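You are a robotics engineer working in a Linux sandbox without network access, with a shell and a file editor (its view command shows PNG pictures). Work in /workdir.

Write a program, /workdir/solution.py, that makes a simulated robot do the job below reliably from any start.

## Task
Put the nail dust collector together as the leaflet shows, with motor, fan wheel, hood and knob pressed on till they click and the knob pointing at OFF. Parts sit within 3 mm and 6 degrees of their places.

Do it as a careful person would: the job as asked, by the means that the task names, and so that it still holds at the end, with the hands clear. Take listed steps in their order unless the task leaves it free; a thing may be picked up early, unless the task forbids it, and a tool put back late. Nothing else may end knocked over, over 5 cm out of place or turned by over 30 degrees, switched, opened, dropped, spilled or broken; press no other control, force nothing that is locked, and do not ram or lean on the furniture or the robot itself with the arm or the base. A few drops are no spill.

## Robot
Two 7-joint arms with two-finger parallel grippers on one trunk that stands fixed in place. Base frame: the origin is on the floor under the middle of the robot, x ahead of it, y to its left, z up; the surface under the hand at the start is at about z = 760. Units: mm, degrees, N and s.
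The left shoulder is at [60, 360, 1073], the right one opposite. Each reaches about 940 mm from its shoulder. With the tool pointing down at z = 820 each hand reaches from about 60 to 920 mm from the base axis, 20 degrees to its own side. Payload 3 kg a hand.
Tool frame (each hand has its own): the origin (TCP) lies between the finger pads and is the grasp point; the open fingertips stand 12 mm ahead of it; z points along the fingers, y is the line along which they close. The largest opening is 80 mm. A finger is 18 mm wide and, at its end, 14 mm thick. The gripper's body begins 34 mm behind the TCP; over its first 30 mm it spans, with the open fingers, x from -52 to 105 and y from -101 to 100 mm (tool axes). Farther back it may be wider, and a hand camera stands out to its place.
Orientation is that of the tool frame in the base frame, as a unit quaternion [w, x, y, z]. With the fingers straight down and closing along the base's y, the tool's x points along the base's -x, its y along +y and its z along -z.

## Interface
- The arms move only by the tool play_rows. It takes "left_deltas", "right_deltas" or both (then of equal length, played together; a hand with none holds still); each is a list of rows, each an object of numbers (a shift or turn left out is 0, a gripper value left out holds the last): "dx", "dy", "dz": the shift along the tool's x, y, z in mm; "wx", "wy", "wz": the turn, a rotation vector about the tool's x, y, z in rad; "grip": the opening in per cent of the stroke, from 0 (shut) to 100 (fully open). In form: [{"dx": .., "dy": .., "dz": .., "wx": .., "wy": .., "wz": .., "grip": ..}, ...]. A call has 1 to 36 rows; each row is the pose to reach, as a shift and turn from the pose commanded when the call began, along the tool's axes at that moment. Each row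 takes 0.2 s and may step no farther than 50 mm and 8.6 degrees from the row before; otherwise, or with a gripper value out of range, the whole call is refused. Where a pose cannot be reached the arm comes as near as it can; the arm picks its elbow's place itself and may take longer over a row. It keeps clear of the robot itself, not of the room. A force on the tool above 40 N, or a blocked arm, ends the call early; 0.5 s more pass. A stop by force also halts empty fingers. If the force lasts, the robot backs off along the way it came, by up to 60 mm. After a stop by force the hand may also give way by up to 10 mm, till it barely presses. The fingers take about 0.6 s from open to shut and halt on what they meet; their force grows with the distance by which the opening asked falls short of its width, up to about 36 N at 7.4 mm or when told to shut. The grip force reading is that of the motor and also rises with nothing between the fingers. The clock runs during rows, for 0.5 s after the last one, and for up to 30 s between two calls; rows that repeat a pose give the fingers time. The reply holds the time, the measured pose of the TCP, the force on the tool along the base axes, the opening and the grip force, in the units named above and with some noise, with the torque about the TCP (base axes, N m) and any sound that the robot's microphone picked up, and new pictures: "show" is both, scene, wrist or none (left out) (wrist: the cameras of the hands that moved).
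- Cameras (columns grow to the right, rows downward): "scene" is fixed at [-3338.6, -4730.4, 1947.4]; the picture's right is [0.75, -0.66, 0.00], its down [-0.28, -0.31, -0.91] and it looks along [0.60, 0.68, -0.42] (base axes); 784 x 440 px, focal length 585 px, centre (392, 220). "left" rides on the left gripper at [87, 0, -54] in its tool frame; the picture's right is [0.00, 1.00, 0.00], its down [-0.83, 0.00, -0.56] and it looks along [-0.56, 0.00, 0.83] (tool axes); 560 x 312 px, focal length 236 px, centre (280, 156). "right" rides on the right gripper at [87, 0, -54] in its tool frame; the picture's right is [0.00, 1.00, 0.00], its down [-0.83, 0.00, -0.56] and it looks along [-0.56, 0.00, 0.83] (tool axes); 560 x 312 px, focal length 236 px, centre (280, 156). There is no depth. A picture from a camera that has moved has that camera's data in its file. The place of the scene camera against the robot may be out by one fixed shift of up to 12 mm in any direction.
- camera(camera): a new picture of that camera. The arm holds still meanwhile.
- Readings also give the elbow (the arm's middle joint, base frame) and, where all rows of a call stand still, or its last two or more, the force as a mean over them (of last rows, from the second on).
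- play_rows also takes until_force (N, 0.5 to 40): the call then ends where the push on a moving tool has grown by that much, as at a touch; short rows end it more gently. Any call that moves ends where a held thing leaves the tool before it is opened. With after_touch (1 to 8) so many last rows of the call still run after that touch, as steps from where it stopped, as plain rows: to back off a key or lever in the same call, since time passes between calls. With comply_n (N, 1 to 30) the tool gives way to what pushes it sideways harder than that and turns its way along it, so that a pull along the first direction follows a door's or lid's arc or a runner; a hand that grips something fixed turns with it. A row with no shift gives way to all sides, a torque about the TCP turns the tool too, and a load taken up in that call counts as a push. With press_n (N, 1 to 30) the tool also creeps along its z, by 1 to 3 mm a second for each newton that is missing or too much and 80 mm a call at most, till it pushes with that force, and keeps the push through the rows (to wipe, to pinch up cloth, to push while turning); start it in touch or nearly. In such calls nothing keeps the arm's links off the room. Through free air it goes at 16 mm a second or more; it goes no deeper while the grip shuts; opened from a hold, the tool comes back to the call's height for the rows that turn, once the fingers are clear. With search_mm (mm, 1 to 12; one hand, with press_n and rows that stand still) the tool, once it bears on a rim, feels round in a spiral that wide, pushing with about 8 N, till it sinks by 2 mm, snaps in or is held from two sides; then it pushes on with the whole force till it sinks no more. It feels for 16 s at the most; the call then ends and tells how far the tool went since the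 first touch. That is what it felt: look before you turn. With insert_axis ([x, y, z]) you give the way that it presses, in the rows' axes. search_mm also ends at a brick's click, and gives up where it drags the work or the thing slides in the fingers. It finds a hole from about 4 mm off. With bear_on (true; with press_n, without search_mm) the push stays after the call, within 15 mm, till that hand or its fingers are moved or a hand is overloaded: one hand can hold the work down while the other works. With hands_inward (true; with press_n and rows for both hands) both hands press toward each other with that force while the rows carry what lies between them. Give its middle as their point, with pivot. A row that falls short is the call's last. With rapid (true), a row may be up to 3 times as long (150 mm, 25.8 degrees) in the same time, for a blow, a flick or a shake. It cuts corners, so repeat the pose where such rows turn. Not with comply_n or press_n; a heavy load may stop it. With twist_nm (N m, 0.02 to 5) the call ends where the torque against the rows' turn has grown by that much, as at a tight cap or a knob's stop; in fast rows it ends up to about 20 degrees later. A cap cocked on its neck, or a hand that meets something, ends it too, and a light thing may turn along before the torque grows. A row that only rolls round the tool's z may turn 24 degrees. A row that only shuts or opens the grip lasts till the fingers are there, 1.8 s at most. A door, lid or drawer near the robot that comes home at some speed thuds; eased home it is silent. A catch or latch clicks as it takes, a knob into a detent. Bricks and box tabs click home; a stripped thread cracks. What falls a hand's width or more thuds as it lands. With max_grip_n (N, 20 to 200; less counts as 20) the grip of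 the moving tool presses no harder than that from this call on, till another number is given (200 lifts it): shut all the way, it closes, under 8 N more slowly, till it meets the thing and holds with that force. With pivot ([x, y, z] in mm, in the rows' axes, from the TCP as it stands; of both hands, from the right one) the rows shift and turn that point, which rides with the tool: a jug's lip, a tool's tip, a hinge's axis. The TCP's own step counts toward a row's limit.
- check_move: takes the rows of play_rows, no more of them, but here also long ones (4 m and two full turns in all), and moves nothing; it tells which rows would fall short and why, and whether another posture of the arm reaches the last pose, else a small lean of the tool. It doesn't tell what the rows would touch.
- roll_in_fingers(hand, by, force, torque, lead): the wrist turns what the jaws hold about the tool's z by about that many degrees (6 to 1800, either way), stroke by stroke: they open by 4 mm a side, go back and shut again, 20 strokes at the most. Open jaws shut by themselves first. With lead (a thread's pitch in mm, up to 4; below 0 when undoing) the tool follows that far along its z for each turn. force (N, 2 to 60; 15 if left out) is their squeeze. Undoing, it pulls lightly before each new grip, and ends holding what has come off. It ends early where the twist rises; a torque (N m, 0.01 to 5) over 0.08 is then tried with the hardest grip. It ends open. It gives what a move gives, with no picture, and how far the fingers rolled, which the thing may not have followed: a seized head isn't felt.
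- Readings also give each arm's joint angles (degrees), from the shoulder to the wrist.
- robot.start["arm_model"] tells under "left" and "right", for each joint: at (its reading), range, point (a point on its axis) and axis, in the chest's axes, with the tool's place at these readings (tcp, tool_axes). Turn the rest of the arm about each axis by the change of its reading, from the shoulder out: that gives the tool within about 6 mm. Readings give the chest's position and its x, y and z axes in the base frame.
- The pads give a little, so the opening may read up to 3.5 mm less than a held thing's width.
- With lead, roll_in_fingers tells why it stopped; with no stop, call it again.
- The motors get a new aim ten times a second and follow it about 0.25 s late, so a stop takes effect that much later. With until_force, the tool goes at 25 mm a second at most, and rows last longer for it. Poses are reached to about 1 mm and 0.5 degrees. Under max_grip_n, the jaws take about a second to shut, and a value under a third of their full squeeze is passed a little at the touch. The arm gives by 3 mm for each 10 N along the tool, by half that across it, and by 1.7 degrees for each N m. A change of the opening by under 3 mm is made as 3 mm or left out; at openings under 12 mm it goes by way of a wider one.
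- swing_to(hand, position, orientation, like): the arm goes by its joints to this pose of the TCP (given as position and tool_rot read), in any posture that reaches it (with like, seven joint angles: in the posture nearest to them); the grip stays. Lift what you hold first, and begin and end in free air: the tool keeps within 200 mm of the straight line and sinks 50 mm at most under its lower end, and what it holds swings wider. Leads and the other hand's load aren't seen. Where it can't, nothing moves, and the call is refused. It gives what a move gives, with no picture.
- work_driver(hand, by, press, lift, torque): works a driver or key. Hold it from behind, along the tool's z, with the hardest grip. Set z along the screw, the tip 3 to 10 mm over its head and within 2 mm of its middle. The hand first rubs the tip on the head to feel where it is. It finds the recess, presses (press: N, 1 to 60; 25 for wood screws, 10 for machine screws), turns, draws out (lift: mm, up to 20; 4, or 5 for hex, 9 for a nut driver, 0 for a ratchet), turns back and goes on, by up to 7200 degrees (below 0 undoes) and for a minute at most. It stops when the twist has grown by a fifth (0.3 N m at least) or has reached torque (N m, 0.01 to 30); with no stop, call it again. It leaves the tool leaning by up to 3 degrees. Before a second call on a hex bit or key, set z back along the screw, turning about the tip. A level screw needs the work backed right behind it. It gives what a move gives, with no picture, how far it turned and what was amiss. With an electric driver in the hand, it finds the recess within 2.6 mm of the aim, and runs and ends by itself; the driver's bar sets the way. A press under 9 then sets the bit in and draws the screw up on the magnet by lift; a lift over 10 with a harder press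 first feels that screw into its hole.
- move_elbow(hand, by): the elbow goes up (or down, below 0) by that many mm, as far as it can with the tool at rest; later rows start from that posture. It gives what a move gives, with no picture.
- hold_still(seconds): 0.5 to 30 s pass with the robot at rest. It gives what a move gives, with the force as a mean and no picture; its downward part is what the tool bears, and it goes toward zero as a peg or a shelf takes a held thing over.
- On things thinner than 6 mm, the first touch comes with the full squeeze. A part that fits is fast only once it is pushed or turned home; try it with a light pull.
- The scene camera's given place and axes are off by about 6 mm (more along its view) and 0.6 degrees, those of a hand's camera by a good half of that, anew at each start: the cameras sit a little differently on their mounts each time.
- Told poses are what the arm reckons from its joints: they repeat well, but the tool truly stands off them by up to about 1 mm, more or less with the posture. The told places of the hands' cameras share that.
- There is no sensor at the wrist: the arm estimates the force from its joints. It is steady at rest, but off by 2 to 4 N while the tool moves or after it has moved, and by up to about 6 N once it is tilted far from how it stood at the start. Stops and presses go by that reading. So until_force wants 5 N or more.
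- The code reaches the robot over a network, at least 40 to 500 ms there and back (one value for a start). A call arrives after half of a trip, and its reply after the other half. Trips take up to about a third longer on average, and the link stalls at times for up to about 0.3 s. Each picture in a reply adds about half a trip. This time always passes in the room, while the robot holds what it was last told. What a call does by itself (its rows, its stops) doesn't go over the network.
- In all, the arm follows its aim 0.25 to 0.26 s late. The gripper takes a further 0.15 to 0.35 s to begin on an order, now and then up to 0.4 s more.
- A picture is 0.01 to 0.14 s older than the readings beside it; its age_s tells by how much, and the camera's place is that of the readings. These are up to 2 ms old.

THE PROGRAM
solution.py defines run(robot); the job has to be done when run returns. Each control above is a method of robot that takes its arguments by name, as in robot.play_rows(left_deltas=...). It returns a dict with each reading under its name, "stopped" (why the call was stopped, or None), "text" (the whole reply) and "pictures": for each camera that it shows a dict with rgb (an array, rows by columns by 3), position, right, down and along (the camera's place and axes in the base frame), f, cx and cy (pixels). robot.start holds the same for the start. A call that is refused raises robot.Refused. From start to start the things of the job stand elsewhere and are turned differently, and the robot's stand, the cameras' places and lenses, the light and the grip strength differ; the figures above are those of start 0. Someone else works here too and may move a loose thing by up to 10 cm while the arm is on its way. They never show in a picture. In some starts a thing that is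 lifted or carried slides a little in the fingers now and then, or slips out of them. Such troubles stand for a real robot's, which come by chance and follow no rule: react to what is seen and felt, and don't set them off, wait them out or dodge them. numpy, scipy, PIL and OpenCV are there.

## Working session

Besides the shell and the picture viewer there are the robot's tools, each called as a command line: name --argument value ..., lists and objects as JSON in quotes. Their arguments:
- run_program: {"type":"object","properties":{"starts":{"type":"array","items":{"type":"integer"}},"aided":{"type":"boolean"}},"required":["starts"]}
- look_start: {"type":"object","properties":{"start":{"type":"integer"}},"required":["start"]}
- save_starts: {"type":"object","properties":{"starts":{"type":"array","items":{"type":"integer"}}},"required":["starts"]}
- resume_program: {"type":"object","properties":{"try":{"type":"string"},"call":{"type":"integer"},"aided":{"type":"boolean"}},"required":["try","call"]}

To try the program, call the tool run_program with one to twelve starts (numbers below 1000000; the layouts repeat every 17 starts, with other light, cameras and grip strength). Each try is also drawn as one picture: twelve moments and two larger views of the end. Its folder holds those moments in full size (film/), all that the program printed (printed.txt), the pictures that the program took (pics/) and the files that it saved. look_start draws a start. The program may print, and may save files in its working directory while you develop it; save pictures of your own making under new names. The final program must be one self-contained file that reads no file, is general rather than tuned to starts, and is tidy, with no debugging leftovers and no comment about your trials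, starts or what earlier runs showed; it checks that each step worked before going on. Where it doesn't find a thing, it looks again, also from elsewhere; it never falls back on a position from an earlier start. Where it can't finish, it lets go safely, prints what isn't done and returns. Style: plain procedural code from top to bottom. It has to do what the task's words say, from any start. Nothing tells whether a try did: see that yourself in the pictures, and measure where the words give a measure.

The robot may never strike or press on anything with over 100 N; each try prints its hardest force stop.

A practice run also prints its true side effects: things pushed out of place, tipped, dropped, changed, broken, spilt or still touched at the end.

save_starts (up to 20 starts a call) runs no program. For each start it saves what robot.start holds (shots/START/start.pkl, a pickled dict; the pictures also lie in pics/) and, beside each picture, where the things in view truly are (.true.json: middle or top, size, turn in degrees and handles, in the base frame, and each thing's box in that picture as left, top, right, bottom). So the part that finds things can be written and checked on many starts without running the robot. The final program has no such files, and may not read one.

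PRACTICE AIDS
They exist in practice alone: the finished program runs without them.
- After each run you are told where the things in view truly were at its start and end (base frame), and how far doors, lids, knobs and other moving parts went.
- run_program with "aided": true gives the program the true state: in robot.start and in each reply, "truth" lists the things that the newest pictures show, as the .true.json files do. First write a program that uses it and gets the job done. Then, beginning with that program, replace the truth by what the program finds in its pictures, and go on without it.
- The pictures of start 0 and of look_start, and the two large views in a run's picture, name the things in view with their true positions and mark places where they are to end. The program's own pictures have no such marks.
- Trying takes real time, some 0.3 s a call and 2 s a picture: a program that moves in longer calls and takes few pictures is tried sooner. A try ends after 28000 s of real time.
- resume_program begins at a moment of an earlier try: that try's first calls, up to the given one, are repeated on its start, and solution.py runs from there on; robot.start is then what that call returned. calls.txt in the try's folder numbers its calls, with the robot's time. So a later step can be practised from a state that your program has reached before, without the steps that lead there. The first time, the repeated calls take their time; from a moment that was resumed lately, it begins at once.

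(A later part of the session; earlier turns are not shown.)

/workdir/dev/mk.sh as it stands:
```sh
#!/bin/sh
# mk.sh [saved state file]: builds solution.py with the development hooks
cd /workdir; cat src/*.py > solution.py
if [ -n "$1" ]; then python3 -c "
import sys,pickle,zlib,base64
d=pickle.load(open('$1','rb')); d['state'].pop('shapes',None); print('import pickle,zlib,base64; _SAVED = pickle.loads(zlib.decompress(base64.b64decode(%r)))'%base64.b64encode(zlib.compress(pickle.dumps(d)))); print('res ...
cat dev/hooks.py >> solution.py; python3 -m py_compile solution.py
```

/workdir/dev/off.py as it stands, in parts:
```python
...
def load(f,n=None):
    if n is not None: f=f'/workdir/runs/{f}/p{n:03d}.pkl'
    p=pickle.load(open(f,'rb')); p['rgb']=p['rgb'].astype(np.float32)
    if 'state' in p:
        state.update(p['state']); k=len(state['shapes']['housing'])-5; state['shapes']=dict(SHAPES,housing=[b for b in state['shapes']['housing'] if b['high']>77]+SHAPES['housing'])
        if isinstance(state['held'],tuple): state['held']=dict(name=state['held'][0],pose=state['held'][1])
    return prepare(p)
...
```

run_program --starts '[340014,340015,340016,340017,340018,340019,340020,340021]'

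```text
start 340014: the program ran to its end; ended at 517 s after 249 calls; force stops 0; side effects: none; picture: runs/043_start340014/film.png
truly, at the start (base frame, mm): dust collector housing middle [665.0, 336.0, 797.0], turned -72.0 degrees; fan guard middle [576.0, 683.0, 779.0], turned -157.0 degrees; filter cassette middle [679.0, -33.0, 776.0], turned -140.0 degrees; filter cassette middle [796.0, -25.0, 776.0], turned 17.0 degrees; fan motor middle [590.0, 498.0, 782.0], turned -70.0 degrees; fan wheel middle [678.0, 548.0, 776.0], turned -70.0 degrees; grille hood middle [729.0, 115.0, 783.0], turned -73.0 degrees; speed knob middle [561.0, 549.0, 774.0], turned -29.0 degrees; teal parts board middle [614.0, 607.0, 766.0], turned -70.0 degrees
truly, at the end (base frame, mm): dust collector housing middle [664.0, 336.0, 797.0], turned -72.0 degrees; filter cassette middle [668.0, 324.0, 827.0], turned 108.0 degrees; grille hood middle [658.0, 357.0, 843.0], turned -72.0 degrees; speed knob middle [672.0, 260.0, 834.0], turned -72.0 degrees; teal parts board middle [614.0, 607.0, 766.0], turned -70.0 degrees
truly, parts that move: acetone pump slides from 0 (shut) to 8 (open) mm: -0 at the start, -0 to -0 on the way, -0 at the end
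Fitted the motor.
Fitted the wheel.
Fitted the guard.
Fitted the filter 1.
Fitted the filter 2.
Fitted the hood.
Fitted the knob.

start 340015: the program ran to its end; ended at 470 s after 231 calls; force stops 0; side effects: none; picture: runs/043_start340015/film.png
truly, at the start (base frame, mm): dust collector housing middle [655.0, 227.0, 798.0], turned -88.0 degrees; fan guard middle [663.0, 573.0, 776.0], turned 14.0 degrees; filter cassette middle [593.0, -142.0, 777.0], turned -9.0 degrees; filter cassette middle [716.0, -143.0, 777.0], turned 7.0 degrees; fan motor middle [557.0, 381.0, 783.0], turned 3.0 degrees; fan wheel middle [640.0, 452.0, 777.0], turned -75.0 degrees; grille hood middle [675.0, 7.0, 784.0], turned -83.0 degrees; speed knob middle [558.0, 448.0, 775.0], turned -12.0 degrees; blue parts board middle [663.0, -61.0, 763.0], turned -83.0 degrees; cotton pad middle [840.0, -64.0, 764.0], its own corners [[806.0, -39.0, 763.0], [812.0, -88.0, 763.0], [873.0, -89.0, 763.0], [866.0, -39.0, 763.0]], 100% lying open; cotton pad middle [847.0, -132.0, 764.0], its own corners [[809.0, -113.0, 763.0], [824.0, -161.0, 763.0], [884.0, -151.0, 763.0], [869.0, -103.0, 763.0]], 100% lying open; teal parts board middle [582.0, 518.0, 767.0], turned -75.0 degrees; acetone pump middle [970.0, -107.0, 855.0], slid to -0.0 (shut 0.0, open 8.0); instrument tray middle [867.0, -279.0, 775.0], turned -84.0 degrees; gel brush middle [774.0, 144.0, 765.0], turned -86.0 degrees; acetone dispenser middle [970.0, -107.0, 800.0], turned -84.0 degrees
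truly, at the end (base frame, mm): dust collector housing middle [655.0, 228.0, 798.0], turned -88.0 degrees; filter cassette middle [655.0, 215.0, 828.0], turned -87.0 degrees; grille hood middle [654.0, 249.0, 844.0], turned -88.0 degrees; speed knob middle [641.0, 153.0, 835.0], turned -88.0 degrees; teal parts board middle [582.0, 517.0, 767.0], turned -75.0 degrees
truly, parts that move: acetone pump slides from 0 (shut) to 8 (open) mm: -0 at the start, -0 to -0 on the way, -0 at the end; pink curing lamp ten second button slides from 0 (shut) to 3 (open) mm: -0 at the start, -0 to -0 on the way, -0 at the end; pink curing lamp thirty second button slides from 0 (shut) to 3 (open) mm: -0 at the start, -0 to -0 on the way, -0 at the end; pink curing lamp sixty second button slides from 0 (shut) to 3 (open) mm: -0 at the start, -0 to -0 on the way, -0 at the end
Fitted the motor.
Fitted the wheel.
Fitted the guard.
Fitted the filter 1.
Fitted the filter 2.
Fitted the hood.
Fitted the knob.

start 340016: the program ran to its end; ended at 573 s after 227 calls; force stops 0; side effects: none; picture: runs/043_start340016/film.png
truly, at the start (base frame, mm): dust collector housing middle [771.0, 52.0, 803.0], turned 14.0 degrees; fan guard middle [858.0, 369.0, 786.0], turned -102.0 degrees; filter cassette middle [675.0, -308.0, 782.0], turned 109.0 degrees; filter cassette middle [826.0, -323.0, 782.0], turned 179.0 degrees; fan motor middle [739.0, 233.0, 788.0], turned -102.0 degrees; fan wheel middle [841.0, 229.0, 782.0], turned -102.0 degrees; grille hood middle [770.0, -169.0, 789.0], turned -90.0 degrees; speed knob middle [770.0, 345.0, 780.0], turned 162.0 degrees; blue parts board middle [750.0, -235.0, 768.0], turned -90.0 degrees
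truly, at the end (base frame, mm): dust collector housing middle [770.0, 52.0, 803.0], turned 14.0 degrees; fan guard middle [748.0, 47.0, 827.0], turned -166.0 degrees; filter cassette middle [675.0, -308.0, 782.0], turned 109.0 degrees; filter cassette middle [921.0, -193.0, 779.0], turned -2.0 degrees; fan wheel middle [749.0, 47.0, 806.0], turned -101.0 degrees; grille hood middle [770.0, -169.0, 789.0], turned -90.0 degrees; speed knob middle [770.0, 345.0, 780.0], turned 162.0 degrees
truly, parts that move: acetone pump slides from 0 (shut) to 8 (open) mm: -0 at the start, -0 to -0 on the way, -0 at the end
Fitted the motor.
Fitted the wheel.
Fitted the guard.
Stopped: the filter 2 is out of reach. Not fitted: filter 2, filter 1, hood, knob.

start 340017: the program ran to its end; ended at 468 s after 229 calls; force stops 1, the hardest at 40 N; side effects: none; picture: runs/043_start340017/film.png
truly, at the start (base frame, mm): dust collector housing middle [699.0, -30.0, 798.0], turned 13.0 degrees; fan guard middle [741.0, 343.0, 780.0], turned -174.0 degrees; filter cassette middle [644.0, -396.0, 777.0], turned 0.0 degrees; filter cassette middle [756.0, -399.0, 777.0], turned 65.0 degrees; fan motor middle [638.0, 168.0, 783.0], turned -94.0 degrees; fan wheel middle [732.0, 157.0, 777.0], turned 131.0 degrees; grille hood middle [729.0, -236.0, 784.0], turned 0.0 degrees; speed knob middle [642.0, 243.0, 774.0], turned -4.0 degrees; blue parts board middle [687.0, -308.0, 763.0], turned -90.0 degrees; cotton pad middle [868.0, -344.0, 764.0], its own corners [[838.0, -314.0, 763.0], [837.0, -364.0, 763.0], [897.0, -373.0, 763.0], [898.0, -323.0, 763.0]], 100% lying open; teal parts board middle [705.0, 259.0, 767.0], turned -94.0 degrees;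 cotton pad middle [865.0, -413.0, 763.0], its own corners [[830.0, -388.0, 763.0], [838.0, -438.0, 763.0], [899.0, -437.0, 763.0], [891.0, -387.0, 763.0]], 100% lying open; gel brush middle [834.0, -129.0, 765.0], turned -95.0 degrees; gel brush middle [868.0, -130.0, 765.0], turned -91.0 degrees
truly, at the end (base frame, mm): dust collector housing middle [699.0, -31.0, 798.0], turned 13.0 degrees; fan guard middle [678.0, -35.0, 822.0], turned -167.0 degrees; filter cassette middle [712.0, -28.0, 828.0], turned -167.0 degrees; grille hood middle [678.0, -35.0, 844.0], turned 13.0 degrees; speed knob middle [775.0, -30.0, 834.0], turned 13.0 degrees
truly, parts that move: acetone pump slides from 0 (shut) to 8 (open) mm: -0 at the start, -0 to -0 on the way, -0 at the end
Fitted the motor.
Fitted the wheel.
Fitted the guard.
Fitted the filter 2.
Fitted the filter 1.
Fitted the hood.
Fitted the knob.

start 340018: the program ran to its end; ended at 509 s after 242 calls; force stops 0; side effects: none; picture: runs/043_start340018/film.png
truly, at the start (base frame, mm): dust collector housing middle [603.0, 246.0, 792.0], turned -64.0 degrees; fan guard middle [554.0, 616.0, 772.0], turned -71.0 degrees; filter cassette middle [696.0, -115.0, 771.0], turned 27.0 degrees; filter cassette middle [771.0, -109.0, 771.0], turned 16.0 degrees; fan motor middle [567.0, 394.0, 777.0], turned -127.0 degrees; fan wheel middle [646.0, 444.0, 770.0], turned -76.0 degrees; grille hood middle [742.0, 37.0, 777.0], turned 17.0 degrees; speed knob middle [577.0, 519.0, 768.0], turned -167.0 degrees; blue parts board middle [705.0, -36.0, 757.0], turned -74.0 degrees; cotton pad middle [910.0, -6.0, 757.0], its own corners [[873.0, 13.0, 757.0], [886.0, -34.0, 757.0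], [947.0, -27.0, 757.0], [933.0, 22.0, 757.0]], 100% lying open; teal parts board middle [589.0, 510.0, 760.0], turned -76.0 degrees; gel brush middle [816.0, 190.0, 758.0], turned -78.0 degrees
truly, at the end (base frame, mm): dust collector housing middle [603.0, 246.0, 792.0], turned -64.0 degrees; fan guard middle [593.0, 266.0, 815.0], turned -64.0 degrees; filter cassette middle [607.0, 235.0, 822.0], turned -64.0 degrees; grille hood middle [593.0, 266.0, 837.0], turned -64.0 degrees; speed knob middle [620.0, 172.0, 828.0], turned -64.0 degrees
truly, parts that move: acetone pump slides from 0 (shut) to 8 (open) mm: -0 at the start, -0 to -0 on the way, -0 at the end
Fitted the motor.
Fitted the wheel.
Fitted the guard.
Fitted the filter 1.
Fitted the filter 2.
Fitted the hood.
Fitted the knob.

start 340019: the program ran to its end; ended at 503 s after 229 calls; force stops 0; side effects: none; picture: runs/043_start340019/film.png
truly, at the start (base frame, mm): dust collector housing middle [622.0, -164.0, 803.0], turned 161.0 degrees; fan guard middle [727.0, 197.0, 786.0], turned -11.0 degrees; filter cassette middle [477.0, -398.0, 782.0], turned -148.0 degrees; filter cassette middle [627.0, -491.0, 782.0], turned 1.0 degrees; fan motor middle [609.0, -14.0, 785.0], turned 12.0 degrees; fan wheel middle [720.0, 32.0, 782.0], turned -23.0 degrees; grille hood middle [640.0, -339.0, 789.0], turned -24.0 degrees; speed knob middle [617.0, 171.0, 780.0], turned 7.0 degrees; blue parts board middle [553.0, -395.0, 768.0], turned -103.0 degrees; teal parts board middle [672.0, 131.0, 772.0], turned -100.0 degrees; cotton pad middle [728.0, -476.0, 769.0], its own corners [[704.0, -442.0, 768.0], [694.0, -490.0, 768.0], [752.0, -511.0, 768.0],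 [762.0, -461.0, 768.0]], 100% lying open; practice nail middle [839.0, -32.0, 776.0], turned -106.0 degrees; cotton pad middle [713.0, -544.0, 769.0], its own corners [[683.0, -513.0, 768.0], [682.0, -564.0, 768.0], [742.0, -574.0, 768.0], [743.0, -523.0, 768.0]], 100% lying open; practice nail middle [859.0, 51.0, 776.0], turned -100.0 degrees; practice nail middle [879.0, 134.0, 776.0], turned -100.0 degrees; gel brush middle [734.0, -259.0, 771.0], turned -105.0 degrees
truly, at the end (base frame, mm): dust collector housing middle [623.0, -164.0, 803.0], turned 161.0 degrees; fan guard middle [643.0, -172.0, 827.0], turned -19.0 degrees; filter cassette middle [611.0, -160.0, 833.0], turned 161.0 degrees; filter cassette middle [676.0, -183.0, 833.0], turned -19.0 degrees; fan wheel middle [643.0, -171.0, 806.0], turned -29.0 degrees; grille hood middle [643.0, -171.0, 849.0], turned 161.0 degrees; speed knob middle [558.0, -124.0, 840.0], turned 161.0 degrees; blue parts board middle [553.0, -395.0, 768.0], turned -103.0 degrees
truly, parts that move: acetone pump slides from 0 (shut) to 8 (open) mm: -0 at the start, -0 to -0 on the way, -0 at the end; pink curing lamp thirty second button slides from 0 (shut) to 3 (open) mm: -0 at the start, -0 to -0 on the way, -0 at the end; pink curing lamp sixty second button slides from 0 (shut) to 3 (open) mm: -0 at the start, -0 to -0 on the way, -0 at the end
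Fitted the motor.
Fitted the wheel.
Fitted the guard.
Fitted the filter 1.
Fitted the filter 2.
Fitted the hood.
Fitted the knob.

start 340020: the program ran to its end; ended at 701 s after 312 calls; force stops 0; side effects: none; picture: runs/043_start340020/film.png
truly, at the start (base frame, mm): dust collector housing middle [665.0, 269.0, 795.0], turned -169.0 degrees; fan guard middle [580.0, 587.0, 776.0], turned 85.0 degrees; filter cassette middle [714.0, -141.0, 774.0], turned -16.0 degrees; filter cassette middle [822.0, -109.0, 774.0], turned 13.0 degrees; fan motor middle [597.0, 374.0, 780.0], turned 29.0 degrees; fan wheel middle [684.0, 427.0, 773.0], turned -75.0 degrees; grille hood middle [811.0, 103.0, 779.0], turned -63.0 degrees; speed knob middle [570.0, 457.0, 771.0], turned 15.0 degrees; blue parts board middle [760.0, -33.0, 760.0], turned -77.0 degrees; teal parts board middle [625.0, 492.0, 763.0], turned -75.0 degrees
truly, at the end (base frame, mm): dust collector housing middle [663.0, 269.0, 795.0], turned -169.0 degrees; fan guard middle [684.0, 274.0, 818.0], turned 11.0 degrees; filter cassette middle [719.0, 280.0, 825.0], turned 12.0 degrees; filter cassette middle [651.0, 267.0, 825.0], turned 11.0 degrees; grille hood middle [684.0, 274.0, 840.0], turned -169.0 degrees; speed knob middle [587.0, 270.0, 831.0], turned -170.0 degrees; teal parts board middle [625.0, 492.0, 763.0], turned -75.0 degrees
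truly, parts that move: acetone pump slides from 0 (shut) to 8 (open) mm: -0 at the start, -0 to -0 on the way, -0 at the end
Fitted the motor.
Fitted the wheel.
Fitted the guard.
Fitted the filter 1.
Fitted the filter 2.
Fitted the hood.
Fitted the knob.

start 340021: the program ran to its end; ended at 493 s after 240 calls; force stops 0; side effects: none; picture: runs/043_start340021/film.png
truly, at the start (base frame, mm): dust collector housing middle [668.0, -307.0, 800.0], turned -121.0 degrees; fan guard middle [836.0, -40.0, 782.0], turned -121.0 degrees; filter cassette middle [407.0, -573.0, 779.0], turned -113.0 degrees; filter cassette middle [531.0, -670.0, 779.0], turned 74.0 degrees; fan motor middle [697.0, -109.0, 785.0], turned 163.0 degrees; fan wheel middle [796.0, -165.0, 778.0], turned -18.0 degrees; grille hood middle [514.0, -482.0, 785.0], turned -7.0 degrees; speed knob middle [740.0, -24.0, 776.0], turned 170.0 degrees; blue parts board middle [510.0, -559.0, 765.0], turned -125.0 degrees; gel brush middle [716.0, -466.0, 767.0], turned -123.0 degrees; cotton pad middle [645.0, -672.0, 766.0], its own corners [[633.0, -631.0, 765.0], [609.0, -675.0, 765.0], [657.0, -712.0, 765.0], [681.0, -668.0, 765.0]], 100% lying open; gel brush middle [746.0, -483.0, 767.0], turned -120.0 degrees; teal parts board middle [780.0, -78.0, 768.0], turned -121.0 degrees; cotton pad middle [610.0, -731.0, 765.0], its own corners [[591.0, -693.0, 765.0], [574.0, -741.0, 765.0], [629.0, -769.0, 765.0], [645.0, -721.0, 765.0]], 100% lying open
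truly, at the end (base frame, mm): dust collector housing middle [669.0, -307.0, 800.0], turned -121.0 degrees; fan guard middle [680.0, -288.0, 823.0], turned 59.0 degrees; fan motor middle [680.0, -288.0, 787.0], turned 162.0 degrees; fan wheel middle [680.0, -288.0, 803.0], turned -18.0 degrees; grille hood middle [680.0, -288.0, 846.0], turned -121.0 degrees; speed knob middle [617.0, -362.0, 836.0], turned -120.0 degrees; blue parts board middle [510.0, -559.0, 765.0], turned -125.0 degrees
truly, parts that move: acetone pump slides from 0 (shut) to 8 (open) mm: -0 at the start, -0 to -0 on the way, -0 at the end; pink curing lamp sixty second button slides from 0 (shut) to 3 (open) mm: -0 at the start, -0 to -0 on the way, -0 at the end; pink curing lamp thirty second button slides from 0 (shut) to 3 (open) mm: -0 at the start, -0 to -0 on the way, -0 at the end; pink curing lamp ten second button slides from 0 (shut) to 3 (open) mm: -0 at the start, -0 to -0 on the way, -0 at the end
Fitted the motor.
Fitted the wheel.
Fitted the guard.
Fitted the filter 1.
Fitted the filter 2.
Fitted the hood.
Fitted the knob.
```

View /workdir/runs/043_start340016/film.png

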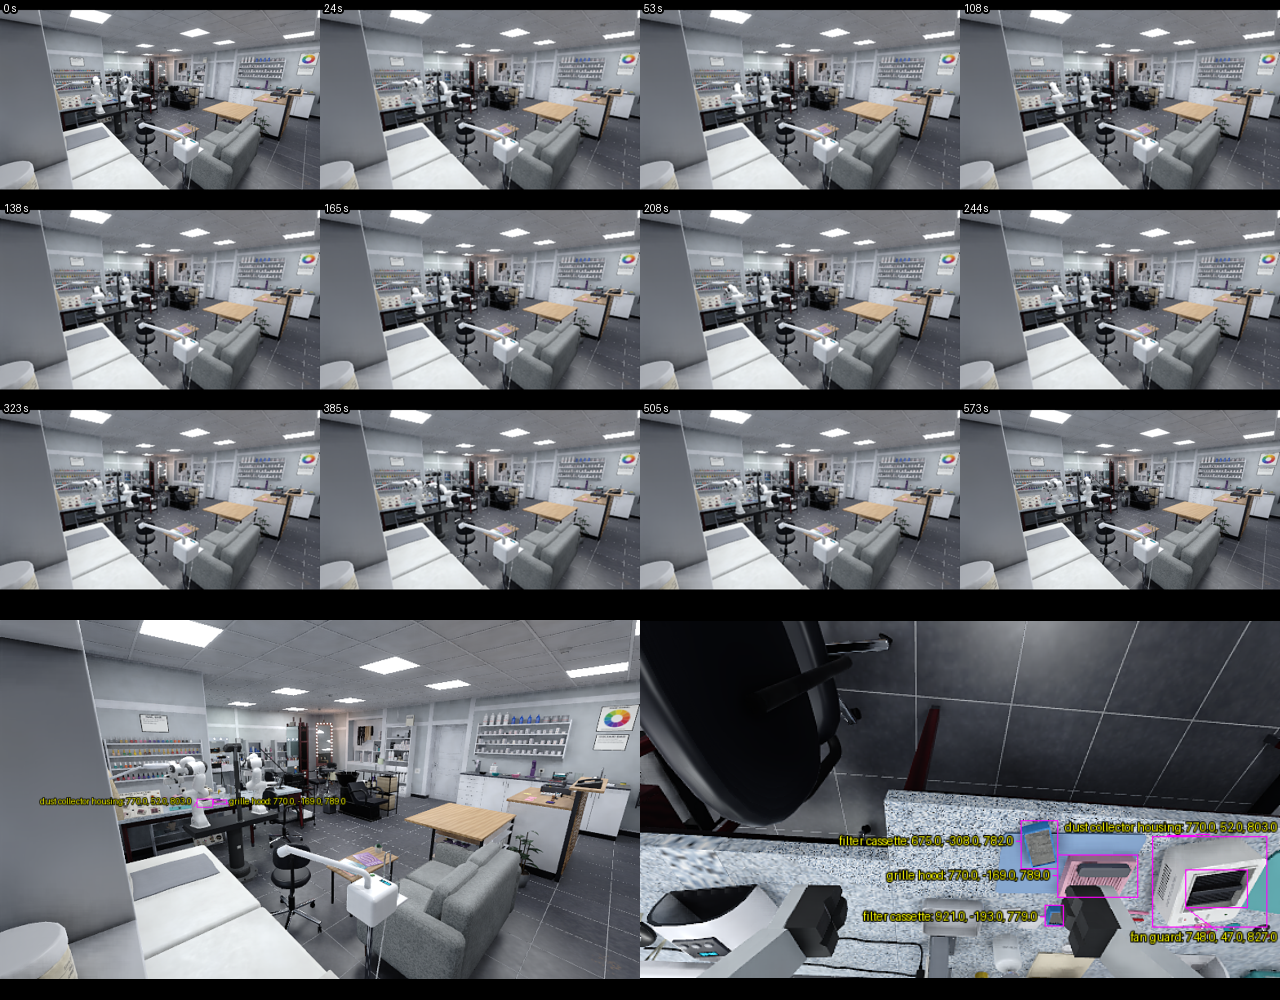

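```bash
cd /workdir/runs/043_start340016; ls; ls pics | grep png | wc -l; tail -n +110 calls.txt | cut -c1-170 | head -20; ls pics | tail -4; cat pics/$(ls pics | grep json | tail -1) | tr -d ' \n' | cut -c1-600
```

```text
calls.txt
film
film.png
pics
printed.txt
solution.py
63
110 231.1 s play_rows
111 232.4 s play_rows
112 232.5 s camera
113 234.3 s play_rows
114 235.3 s play_rows
115 236.9 s play_rows
116 242.6 s play_rows
117 244.2 s play_rows
118 245.6 s play_rows
119 246.7 s play_rows
120 248.5 s play_rows
121 250.5 s play_rows
122 250.6 s camera
123 254.8 s play_rows
124 254.8 s camera
125 271.0 s play_rows
126 275.8 s play_rows
127 275.8 s camera
128 280.1 s play_rows
129 280.1 s camera
259_right.json
259_right.png
262_right.json
262_right.png
{"position":[914.5,-220.2,1010.7],"right":[-0.154,-0.9881,0.0023],"down":[-0.8168,0.1287,0.5623],"along":[-0.5559,0.0846,-0.8269],"f":235.8,"cx":280.0,"cy":156.0,"age_s":0.045}
```

```bash
cd /workdir; sh dev/mk.sh; python3 - <<'EOF'
import glob,json
for f in sorted(glob.glob('runs/043_start340016/pics/*.json'))[-32:]:
    d=json.load(open(f)); print(f.split('/')[-1][:5],d['position'],[round(x,2) for x in d['along']],end=' | ')
EOF
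```

```text
135_l [721.2, 151.0, 917.7] [0.16, -0.62, -0.77] | 146_l [748.3, 132.7, 1009.1] [0.0, -0.56, -0.83] | 148_l [663.7, 28.7, 1009.4] [0.55, 0.1, -0.83] | 152_r [792.7, -402.8, 959.4] [0.21, 0.52, -0.83] | 154_r [753.4, -276.1, 960.8] [0.47, -0.3, -0.83] | 159_r [807.4, -430.0, 866.0] [0.16, 0.64, -0.75] | 169_r [792.8, -402.6, 1011.4] [0.21, 0.52, -0.83] | 171_r [753.0, -277.2, 1010.0] [0.48, -0.3, -0.83] | 173_r [851.5, -240.1, 1009.9] [-0.17, -0.54, -0.82] | 178_r [908.1, -348.1, 1010.5] [-0.53, 0.17, -0.83] | 183_r [809.1, -451.6, 867.2] [0.21, 0.63, -0.75] | 190_r [797.8, -53.5, 927.5] [-0.02, 0.66, -0.75] | 191_r [797.8, -53.5, 927.6] [-0.02, 0.66, -0.75] | 193_r [817.1, -453.7, 870.7] [0.18, 0.63, -0.76] | 202_r [739.2, -49.4, 1049.5] [-0.05, 0.56, -0.83] | 204_r [644.2, 43.0, 1050.0] [0.56, -0.04, -0.83] | 206_r [765.4, -297.8, 959.9] [0.46, -0.31, -0.83] | 208_r [801.7, -424.7, 960.1] [0.23, 0.51, -0.83] | 213_r [809.2, -452.3, 865.7] [0.21, 0.62, -0.75] | 223_r [795.0, -214.4, 1010.1] [0.08, 0.55, -0.83] | 226_r [725.8, -101.3, 1010.6] [0.53, -0.18, -0.83] | 228_r [812.3, -42.5, 1011.2] [-0.03, -0.56, -0.83] | 231_r [894.3, -132.7, 1010.7] [-0.56, 0.03, -0.83] | 234_r [812.8, -290.0, 959.6] [0.13, 0.55, -0.83] | 236_r [754.0, -171.4, 959.9] [0.52, -0.23, -0.82] | 238_r [841.2, -121.3, 1010.1] [-0.09, -0.56, -0.82] | 241_r [912.9, -220.5, 1011.5] [-0.55, 0.09, -0.83] | 246_r [867.1, -326.0, 842.1] [0.23, 0.81, -0.55] | 254_r [811.9, -291.3, 960.1] [0.13, 0.55, -0.83] | 257_r [753.5, -170.8, 960.9] [0.51, -0.23, -0.83] | 259_r [842.4, -121.6, 1009.8] [-0.09, -0.56, -0.83] | 262_r [914.5, -220.2, 1010.7] [-0.56, 0.08, -0.83] | 
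```

run_program --starts '[340016]' --aided true

```text
start 340016: the program ran to its end; ended at 483 s after 237 calls; force stops 1, the hardest at 40 N; side effects: none; picture: runs/044_start340016/film.png
truly, at the start (base frame, mm): dust collector housing middle [771.0, 52.0, 803.0], turned 14.0 degrees; fan guard middle [858.0, 369.0, 786.0], turned -102.0 degrees; filter cassette middle [675.0, -308.0, 782.0], turned 109.0 degrees; filter cassette middle [826.0, -323.0, 782.0], turned 179.0 degrees; fan motor middle [739.0, 233.0, 788.0], turned -102.0 degrees; fan wheel middle [841.0, 229.0, 782.0], turned -102.0 degrees; grille hood middle [770.0, -169.0, 789.0], turned -90.0 degrees; speed knob middle [770.0, 345.0, 780.0], turned 162.0 degrees; blue parts board middle [750.0, -235.0, 768.0], turned -90.0 degrees
truly, at the end (base frame, mm): dust collector housing middle [771.0, 52.0, 803.0], turned 14.0 degrees; grille hood middle [750.0, 47.0, 849.0], turned 14.0 degrees; speed knob middle [847.0, 55.0, 840.0], turned 15.0 degrees
truly, parts that move: acetone pump slides from 0 (shut) to 8 (open) mm: -0 at the start, -0 to -0 on the way, -0 at the end
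Fitted the motor.
Fitted the wheel.
Fitted the guard.
Fitted the filter 2.
Fitted the filter 1.
Fitted the hood.
Fitted the knob.
calls [237, 55] cpu 72
```

```bash
cd /workdir; python3 - <<'EOF'
import cv2,numpy as np
r='runs/043_start340016/pics/'
ims=[cv2.imread(r+'%d_right.png'%n) for n in (183,190,193,213,241,246)]
cv2.imwrite('out/a.png',np.vstack([np.hstack(ims[i:i+2]) for i in (0,2,4)]))
EOF
awk 'NR>=130{printf "%s %s %s | ",$1,$2,substr($4,1,4)}' runs/043_start340016/calls.txt; echo; grep -n "STOP" runs/044_start340016/log.txt | cut -c1-220; sed -n '/===== filter 2/,/===== filter 1/p' runs/044_start340016/log.txt | grep -v "^ *fit\|> " | cut -c1-200 | head -50
```

```text
130 285.1 play | 131 289.9 play | 132 294.0 play | 133 294.1 came | 134 296.4 play | 135 297.9 play | 136 299.3 play | 137 300.8 play | 138 302.5 play | 139 303.5 play | 140 305.5 play | 141 307.1 play | 142 307.1 came | 143 311.4 play | 144 311.4 came | 145 315.5 play | 146 315.6 came | 147 323.4 play | 148 325.4 play | 149 326.7 move | 150 326.7 came | 151 346.8 play | 152 350.4 play | 153 354.6 play | 154 354.6 came | 155 356.9 play | 156 359.0 play | 157 360.3 play | 158 361.5 play | 159 365.5 play | 160 365.6 came | 161 366.3 came | 162 371.2 play | 163 371.2 came | 164 373.3 play | 165 376.4 play | 166 378.0 play | 167 379.4 play | 168 380.8 play | 169 385.0 play | 170 386.5 play | 171 386.6 came | 172 390.9 play | 173 390.9 came | 174 398.2 play | 175 398.2 came | 176 402.5 play | 177 402.6 came | 178 407.8 play | 179 409.6 play | 180 413.8 play | 181 413.8 came | 182 416.1 play | 183 417.6 play | 184 419.0 play | 185 420.2 play | 186 422.3 play | 187 424.3 play | 188 425.2 play | 189 427.0 play | 190 428.7 play | 191 428.7 came | 192 433.0 play | 193 433.1 came | 194 437.1 play | 195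 437.1 came | 196 445.0 play | 197 447.0 play | 198 447.0 came | 199 467.1 play | 200 467.2 came | 201 471.4 play | 202 471.5 came | 203 475.5 play | 204 475.6 came | 205 483.4 play | 206 485.4 play | 207 485.5 came | 208 505.2 play | 209 508.9 play | 210 513.1 play | 211 513.2 came | 212 515.4 play | 213 517.4 play | 214 519.8 play | 215 521.2 play | 216 525.6 play | 217 527.6 play | 218 529.1 play | 219 529.2 came | 220 533.4 play | 221 533.5 came | 222 537.6 play | 223 537.6 came | 224 545.5 play | 225 547.4 play | 226 547.5 came | 227 573.4 play | 
103:    #51 t=133.9 play_ l n=7 until_force=6 p (749.20, 45.60, 810.60) F (2.20, 2.10, 1.30) w 5.30 STOP stopped in row 7 (left hand): the force on the tool changed by as much as was asked; the commanded pose now lies on
162:    #78 t=179.0 play_ l n=11 until_force=6 p (748.80, 45.50, 826.00) F (0.90, 1.00, 1.10) w 20.20 STOP stopped in row 11 (left hand): the force on the tool changed by as much as was asked; the commanded pose now lies
400:    #164 t=348.2 play_ r n=3 p (716.80, 38.00, 855.40) F (0.80, 0.60, 0.00) w 54.00 STOP stopped in row 3 (right hand): the force on the tool passed its limit at 40 N (the readings are from after the stop); the comma
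464:    #189 t=392.0 play_ r n=11 until_force=6 p (758.90, 8.10, 865.80) F (-0.50, -0.20, 0.70) w 27.40 STOP stopped in row 11 (right hand): the force on the tool changed by as much as was asked; the commanded pose now l
476:  #196 t=407.7 play_ r n=10 until_force=6 p (748.20, 45.40, 865.40) F (-1.00, -0.10, 0.20) w 0.00 STOP stopped in row 10 (right hand): the force on the tool changed by as much as was asked; the commanded pose now lie
547:    #226 t=463.3 play_ l n=10 until_force=6 p (844.10, 54.60, 855.20) F (1.20, 0.60, 1.00) w 26.90 STOP stopped in row 10 (left hand): the force on the tool changed by as much as was asked; the commanded pose now lie
===== filter 2 after call 118
< plan_move {cost:13.62, risk:7.68, hand:right, grip:[-2.1, -16.2, 25.1, 5.9, -10.0, 89.5], spot:None} 3.0s
    #119 t=260.2 play_ l n=23 p (378.60, 469.00, 1124.90) F (3.10, -0.30, -0.50) w 80.10
    #120 t=265.0 play_ r n=21 p (825.30, -323.10, 906.10) F (0.60, 1.40, -1.60) w 80.10
    #121 pic32 right [825.3, -323.1, 906.1, 0.2, -0.0, 67.8] q [-12.0, 53.0, 24.0, 65.0, -21.0, 66.0, -56.0]
    #122 t=269.3 play_ r n=18 p (825.80, -322.20, 906.30) F (-0.10, 0.60, -0.20) w 80.10
    #123 pic33 right [825.8, -322.2, 906.3, -0.2, 0.2, -32.4] q [-1.0, 51.0, 6.0, 65.0, -6.0, 64.0, 38.0]
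    < settled (0.90, [826.1, -322.5, 771.2, 0.0, 0.0, -1.3]) 0.2s
    < settled (0.90, [826.1, -322.5, 771.2, 0.0, 0.0, -1.3]) 0.2s
  < look_closely ((0.90, [826.1, -322.5, 771.2, 0.0, 0.0, -1.3]), (0.90, [826.1, -322.5, 771.2, 0.0, 0.0, -1.3])) 0.8s
< measure None [826.1, -322.5, 771.2, 0.0, 0.0, -1.3] ERR [0.1, 0.5, 0.2, -0.3] 0.8s
  < plan_move {cost:13.12, risk:7.18, hand:right, grip:[-2.1, -16.2, 25.1, 5.9, -10.0, 89.5], spot:None} 3.0s
    #124 t=274.7 play_ r n=3 p (825.80, -322.20, 906.20) F (-0.10, 0.50, -0.20) w 61.90
    #125 t=279.4 play_ r n=21 p (819.30, -338.90, 906.30) F (-0.60, -0.40, -0.60) w 61.90
    #126 t=283.6 play_ r n=18 until_force=12 p (818.80, -338.30, 821.50) F (-0.70, -0.50, 0.70) w 61.90
    #127 pic34 right [818.8, -338.3, 821.5, 5.8, -10.2, 88.1] q [-20.0, 55.0, 28.0, 81.0, -25.0, 40.0, -76.0]
    #128 t=285.9 play_ r n=8 until_force=7 p (824.30, -339.00, 796.10) F (0.00, 1.70, 0.70) w 61.90
    #129 t=287.8 play_ r n=3 p (824.30, -339.00, 796.20) F (0.00, 1.80, 0.70) w 52.10
    #130 t=289.2 play_ r n=4 p (823.40, -339.20, 821.80) F (-0.10, 0.60, -0.30) w 52.10
  < pick_up True 0.1s
    #131 t=290.4 play_ r n=3 p (823.40, -338.80, 881.50) F (-0.70, -1.30, 0.30) w 52.10
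    #132 t=294.3 play_ r n=16 p (785.20, 37.90, 882.80) F (-1.00, 0.00, 0.30) w 52.10
      #133 pic35 right [785.2, 37.9, 882.8, 8.0, -8.2, 103.6] q [13.0, 65.0, 30.0, 52.0, -28.0, 58.0, -66.0]
      held moved [-0.3, 0.7, -0.3, -1.1, 0.0, 0.2]
    < look_at_held pic35 ERR [-0.5, 0.5, 0.1, 0.0] 0.6s
    < track_housing True 0.0s
  < line_up [782.0, 55.4, 829.6, -0.0, 0.0, 14.2] [749.0, 47.1, 765.5, -0.0, 0.0, 14.2] ERR [-1.1, 0.4, 0.5, 0.2] 0.6s
    #134 t=296.6 play_ r n=5 until_force=7 p (784.70, 38.90, 863.20) F (0.30, 0.90, 0.00) w 52.10
    #135 t=297.6 play_ r n=2 p (784.00, 38.70, 865.00) F (-0.20, 1.30, -0.60) w 52.10
    #136 t=299.6 play_ r n=7 until_force=6 p (784.70, 38.40, 854.30) F (-0.10, 1.30, 1.90) w 52.10
  < lower_into_seat True [34.0, -0.3, 64.2, 0.2, 0.2, 0.2] 0.0s
    #137 t=300.8 play_ r n=3 p (784.60, 38.40, 854.30) F (0.40, 2.00, 3.20) w 54.90
    #138 t=302.1 play_ r n=4 p (784.70, 38.90, 875.40) F (-0.20, 0.60, 0.10) w 54.90
    #139 t=303.3 play_ r n=3 p (784.70, 39.00, 906.00) F (0.50, 0.70, 0.30) w 54.90
  < let_go None 0.0s
< move_part None 3.7s
    #140 t=305.1 play_ r n=6 p (739.50, 31.30, 956.50) F (0.30, 1.70, -0.40) w 54.90
    #141 t=306.7 play_ r n=3 p (739.50, 31.30, 956.50) F (0.10, 1.50, -0.60) w 80.10
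    #142 pic36 right [739.5, 31.3, 956.5, -0.3, -0.3, 94.5] q [16.0, 57.0, 28.0, 52.0, -24.0, 76.0, -56.0]
    #143 t=311.0 play_ r n=18 p (740.80, 31.70, 955.70) F (0.70, 0.00, 1.00) w 80.10
    #144 pic37 right [740.8, 31.7, 955.7, -0.1, 0.0, -4.7] q [22.0, 56.0, 17.0, 51.0, -14.0, 75.0, 40.0]
    < track_housing True 0.0s
    < settled (0.43, [781.7, 54.6, 823.4, -0.0, -0.0, 14.2]) 0.2s
    < settled (0.52, [811.1, 74.4, 777.4, -1.4, -7.0, -167.3]) 0.1s
  < look_closely ((0.65, [781.7, 54.6, 823.4, -0.0, -0.0, 14.2]), (0.00, [811.1, 74.4, 777.4, -1.4, -7.0, -167.3])) 0.8s
< measure None [781.7, 54.6, 823.4, -0.0, -0.0, 14.2] ERR [-1.3, -0.4, 1.4, 0.2] 0.8s
===== filter 1 after call 144
```

View /workdir/out/a.png

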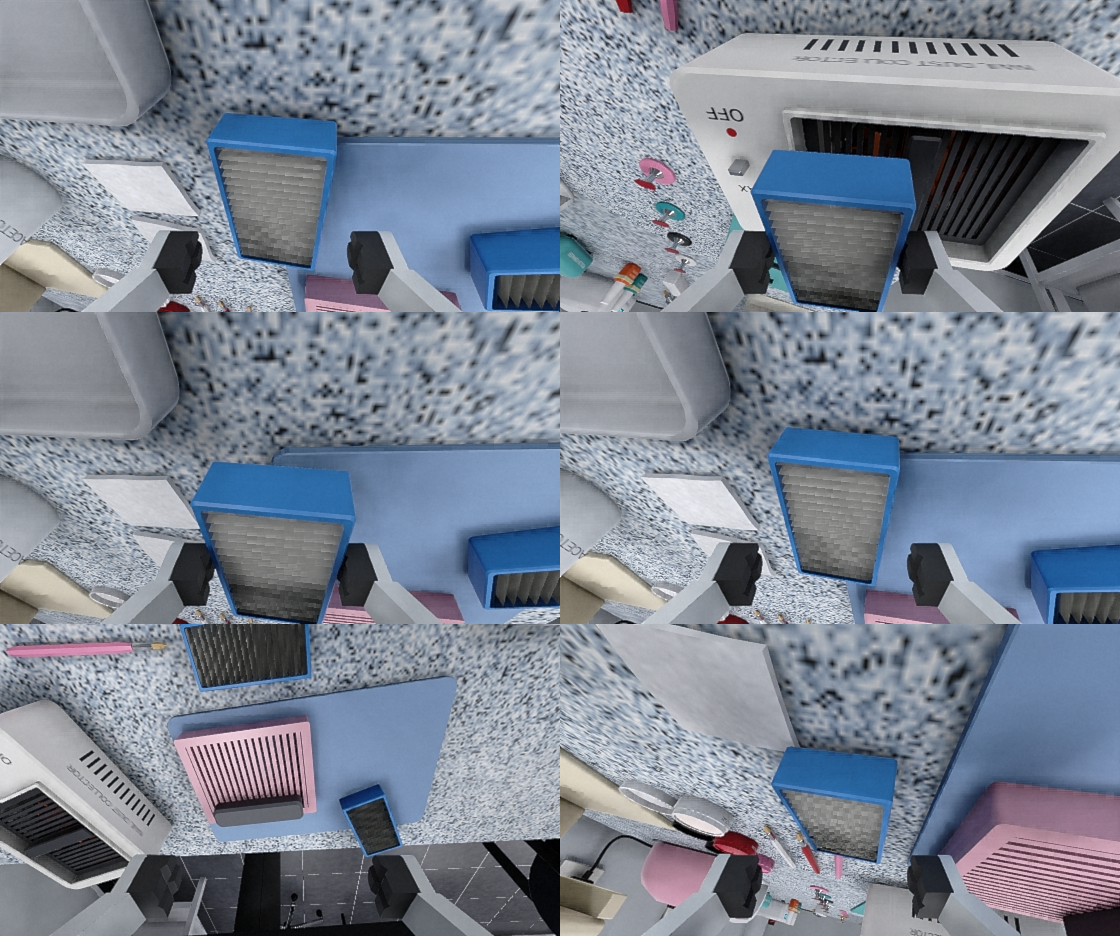

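```bash
cd /workdir; tail -n +90 dev/hooks.py; sh dev/mk.sh runs/044_start340016/before_filter2.pk; cat src/e_parts.py | sed -n 64,129p
```

```text
    state.update({k: v for k, v in _SAVED['state'].items() if k != 'shapes'}); _N[0] = _SAVED['call']
    state['readings'].update(state['robot'].hold_still(seconds=0.5))
_run = run
def run(robot):
    try: _run(_Robot(robot))
    except Exception: _log(traceback.format_exc()); print(traceback.format_exc()[-600:])
    print('calls', _N, 'cpu %.0f' % time.process_time())
# and how far off a first sighting may be (x, y, z, and turns about them).
SYMMETRY = {"housing": 360, "motor": 0, "wheel": 0, "guard": 180, "filter": 180, "hood": 360,
            "knob": 360, "leaflet": 360}
BOARD = 6.0
RIB = 7.0
RESTING_HEIGHT = dict.fromkeys(SHAPES, BOARD) | {"housing": 0.0, "leaflet": 0.0, "guard": 10.0}
RESTING_SLACK = dict.fromkeys(SHAPES, (8, 8, 3, 3, 3, 10)) | {
    "housing": (10, 10, 0.5, 0.001, 0.001, 10), "leaflet": (10, 10, 0.1, 0.001, 0.001, 10),
    "guard": (12, 12, 3, 6, 6, 10)}

# Where the fingertips go on a part; how the hand may be turned, set off, raised and tipped sideways there;
# the fingers' opening when they approach it, hold it and let it go; and how far over its seat they do that.
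ALL_ROUND = range(0, 360, 30)
SIDEWAYS = range(-25, 26, 5)
PLAIN_GRIP = {"spins": ALL_ROUND, "leans": range(-30, 31, 6), "offsets": (0,), "raises": (0,), "tips": (0,), "gap": 0}
GRIPS = {
    "motor": PLAIN_GRIP | {"at": (0, 0, 23.7), "open": 20, "width": 6, "release": 14},
    "wheel": PLAIN_GRIP | {"at": (0, 0, 15.8), "open": 34, "width": 22, "release": 28},
    "guard": PLAIN_GRIP | {"at": (0, 0, 4), "spins": (90, 270), "offsets": range(-30, 31, 15), "tips": SIDEWAYS,
                           "open": 24, "width": 14, "release": 22},
    "filter": PLAIN_GRIP | {"at": (0, 0, 7.5), "spins": (90, 270), "offsets": range(-30, 31, 15), "tips": SIDEWAYS,
                            "raises": (0, 7.5), "open": 62, "width": 52, "release": 54.6, "gap": 7.5},
    "hood": PLAIN_GRIP | {"at": (0, -40, 20.5), "spins": (0, 180), "offsets": range(-24, 25, 12), "tips": SIDEWAYS,
                          "open": 40, "width": 28, "release": 38},
    "knob": PLAIN_GRIP | {"at": (0, 0, 2.5), "spins": (-40, -20, 0, 20, 40, 140, 160, 180, 200, 220), "raises": (0, 5),
                          "open": 40, "width": 28, "release": 34},
}
PADS = shift(z=TIP - 4)
REGRIP_COST = 10.0
MAX_RISK = 33.0
ROUND = ("motor", "wheel", "knob")
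# The parts that can roll, and the tilts at which they come to rest.
ROLLERS = {"motor": (0, 90, 142), "knob": (0, 90, 180)}
# How a toppled part can be held: the width, frames with y across its sides, ends, shaft or edge,
# and how far the fingertips reach past these.
ACROSS = (turn(x=90), turn(x=-90))
HOLDS = {
    "motor": [(36, [shift(z=z) @ turn(z=spin) for z in (3, 7, 11, 17) for spin in ALL_ROUND], 5.5),
              (22.2, [shift(z=11.1) @ across for across in ACROSS], -4.5),
              (6, [shift(z=31) @ turn(z=spin) for spin in ALL_ROUND], 4)],
    "knob": [(28, [shift(z=z) @ turn(z=spin) for z in (2, 5, 8, 12) for spin in ALL_ROUND], 5.5),
             (16, [shift(z=8) @ across for across in ACROSS], 2)],
    "wheel": [(13, [turn(z=spin) @ shift(36, 0, 6.5) @ across for spin in ALL_ROUND for across in ACROSS], 8)],
    "guard": [(3, [shift(x, y, 1.5) @ across
                   for x in (-53, -25, 25, 53) for y in (-43, 0, 43) for across in ACROSS], 8)],
    "filter": [(22, [shift(x, y, 11) @ across
                     for x, y in ((-22, 0), (22, 0), (0, -46), (0, 46)) for across in ACROSS], 8)],
    "hood": [(19, [shift(x, y, 9.5) @ across for x, y in ((-64, 0), (64, 0), (0, 54)) for across in ACROSS], 8),
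             (35, [shift(0, -51, 17.6) @ across for across in ACROSS], 9)],
}
# How far askew the fingers may close on a toppled part, what it costs to let it go at a tilt (up to 49 degrees
# it falls upright), and the steepest tilt that is still of use.
SKEWS = (0, 12, -12, 24, -24)
LAYING_COSTS = {0: 10, 15: 11, 30: 13, 42: 18, 49: 24, 90: 35, 100: 39, 110: 44, 130: 50}
STEEPEST_LAYING = dict.fromkeys(HOLDS, 49) | {"motor": 130, "knob": 110}
# Heights in the housing at which a part is lined up, and at which it first meets its seat's rim.
LINE_UP_HEIGHT = 92.0
ENTRY_HEIGHT = {"motor": 14, "wheel": 42, "guard": 70, "filter 1": 70, "filter 2": 70, "hood": 79, "knob": 76}
# How low a part can lie in the well, with the parts before it fitted.
WELL_FLOOR = {"motor": 7, "wheel": 7, "guard": 30, "filter": 56, "hood": 66, "knob": 66}
# The height at which shut fingertips press on the parts that click.
PRESS_HEIGHT = {"motor": 34, "wheel": 21, "hood": 19, "knob": 16.4}
PRESS_FORCE = 35.0
GUIDE_FORCE = 15.0

resume at call 118
```

resume_program --try "043_start340016" --call 190 --aided true

```text
start 340016: the program ran to its end; ended at 522 s after 30 calls; force stops 0; side effects: none; picture: runs/045_start340016/film.png
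truly, at the start (base frame, mm): dust collector housing middle [771.0, 52.0, 803.0], turned 14.0 degrees; fan guard middle [858.0, 369.0, 786.0], turned -102.0 degrees; filter cassette middle [675.0, -308.0, 782.0], turned 109.0 degrees; filter cassette middle [826.0, -323.0, 782.0], turned 179.0 degrees; fan motor middle [739.0, 233.0, 788.0], turned -102.0 degrees; fan wheel middle [841.0, 229.0, 782.0], turned -102.0 degrees; grille hood middle [770.0, -169.0, 789.0], turned -90.0 degrees; speed knob middle [770.0, 345.0, 780.0], turned 162.0 degrees; blue parts board middle [750.0, -235.0, 768.0], turned -90.0 degrees
truly, at the end (base frame, mm): dust collector housing middle [770.0, 52.0, 803.0], turned 14.0 degrees; fan guard middle [748.0, 47.0, 827.0], turned -166.0 degrees; filter cassette middle [675.0, -308.0, 782.0], turned 109.0 degrees; filter cassette middle [919.0, -193.0, 779.0], turned -1.0 degrees; fan motor middle [749.0, 47.0, 790.0], turned -104.0 degrees; fan wheel middle [749.0, 47.0, 806.0], turned -101.0 degrees; grille hood middle [770.0, -169.0, 789.0], turned -90.0 degrees; speed knob middle [770.0, 345.0, 780.0], turned 162.0 degrees
truly, parts that move: acetone pump slides from 0 (shut) to 8 (open) mm: -0 at the start, -0 to -0 on the way, -0 at the end
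Fitted the motor.
Fitted the wheel.
Fitted the guard.
Stopped: the filter 2 is out of reach. Not fitted: filter 2, filter 1, hood, knob.
calls [148, 9] cpu 34
```

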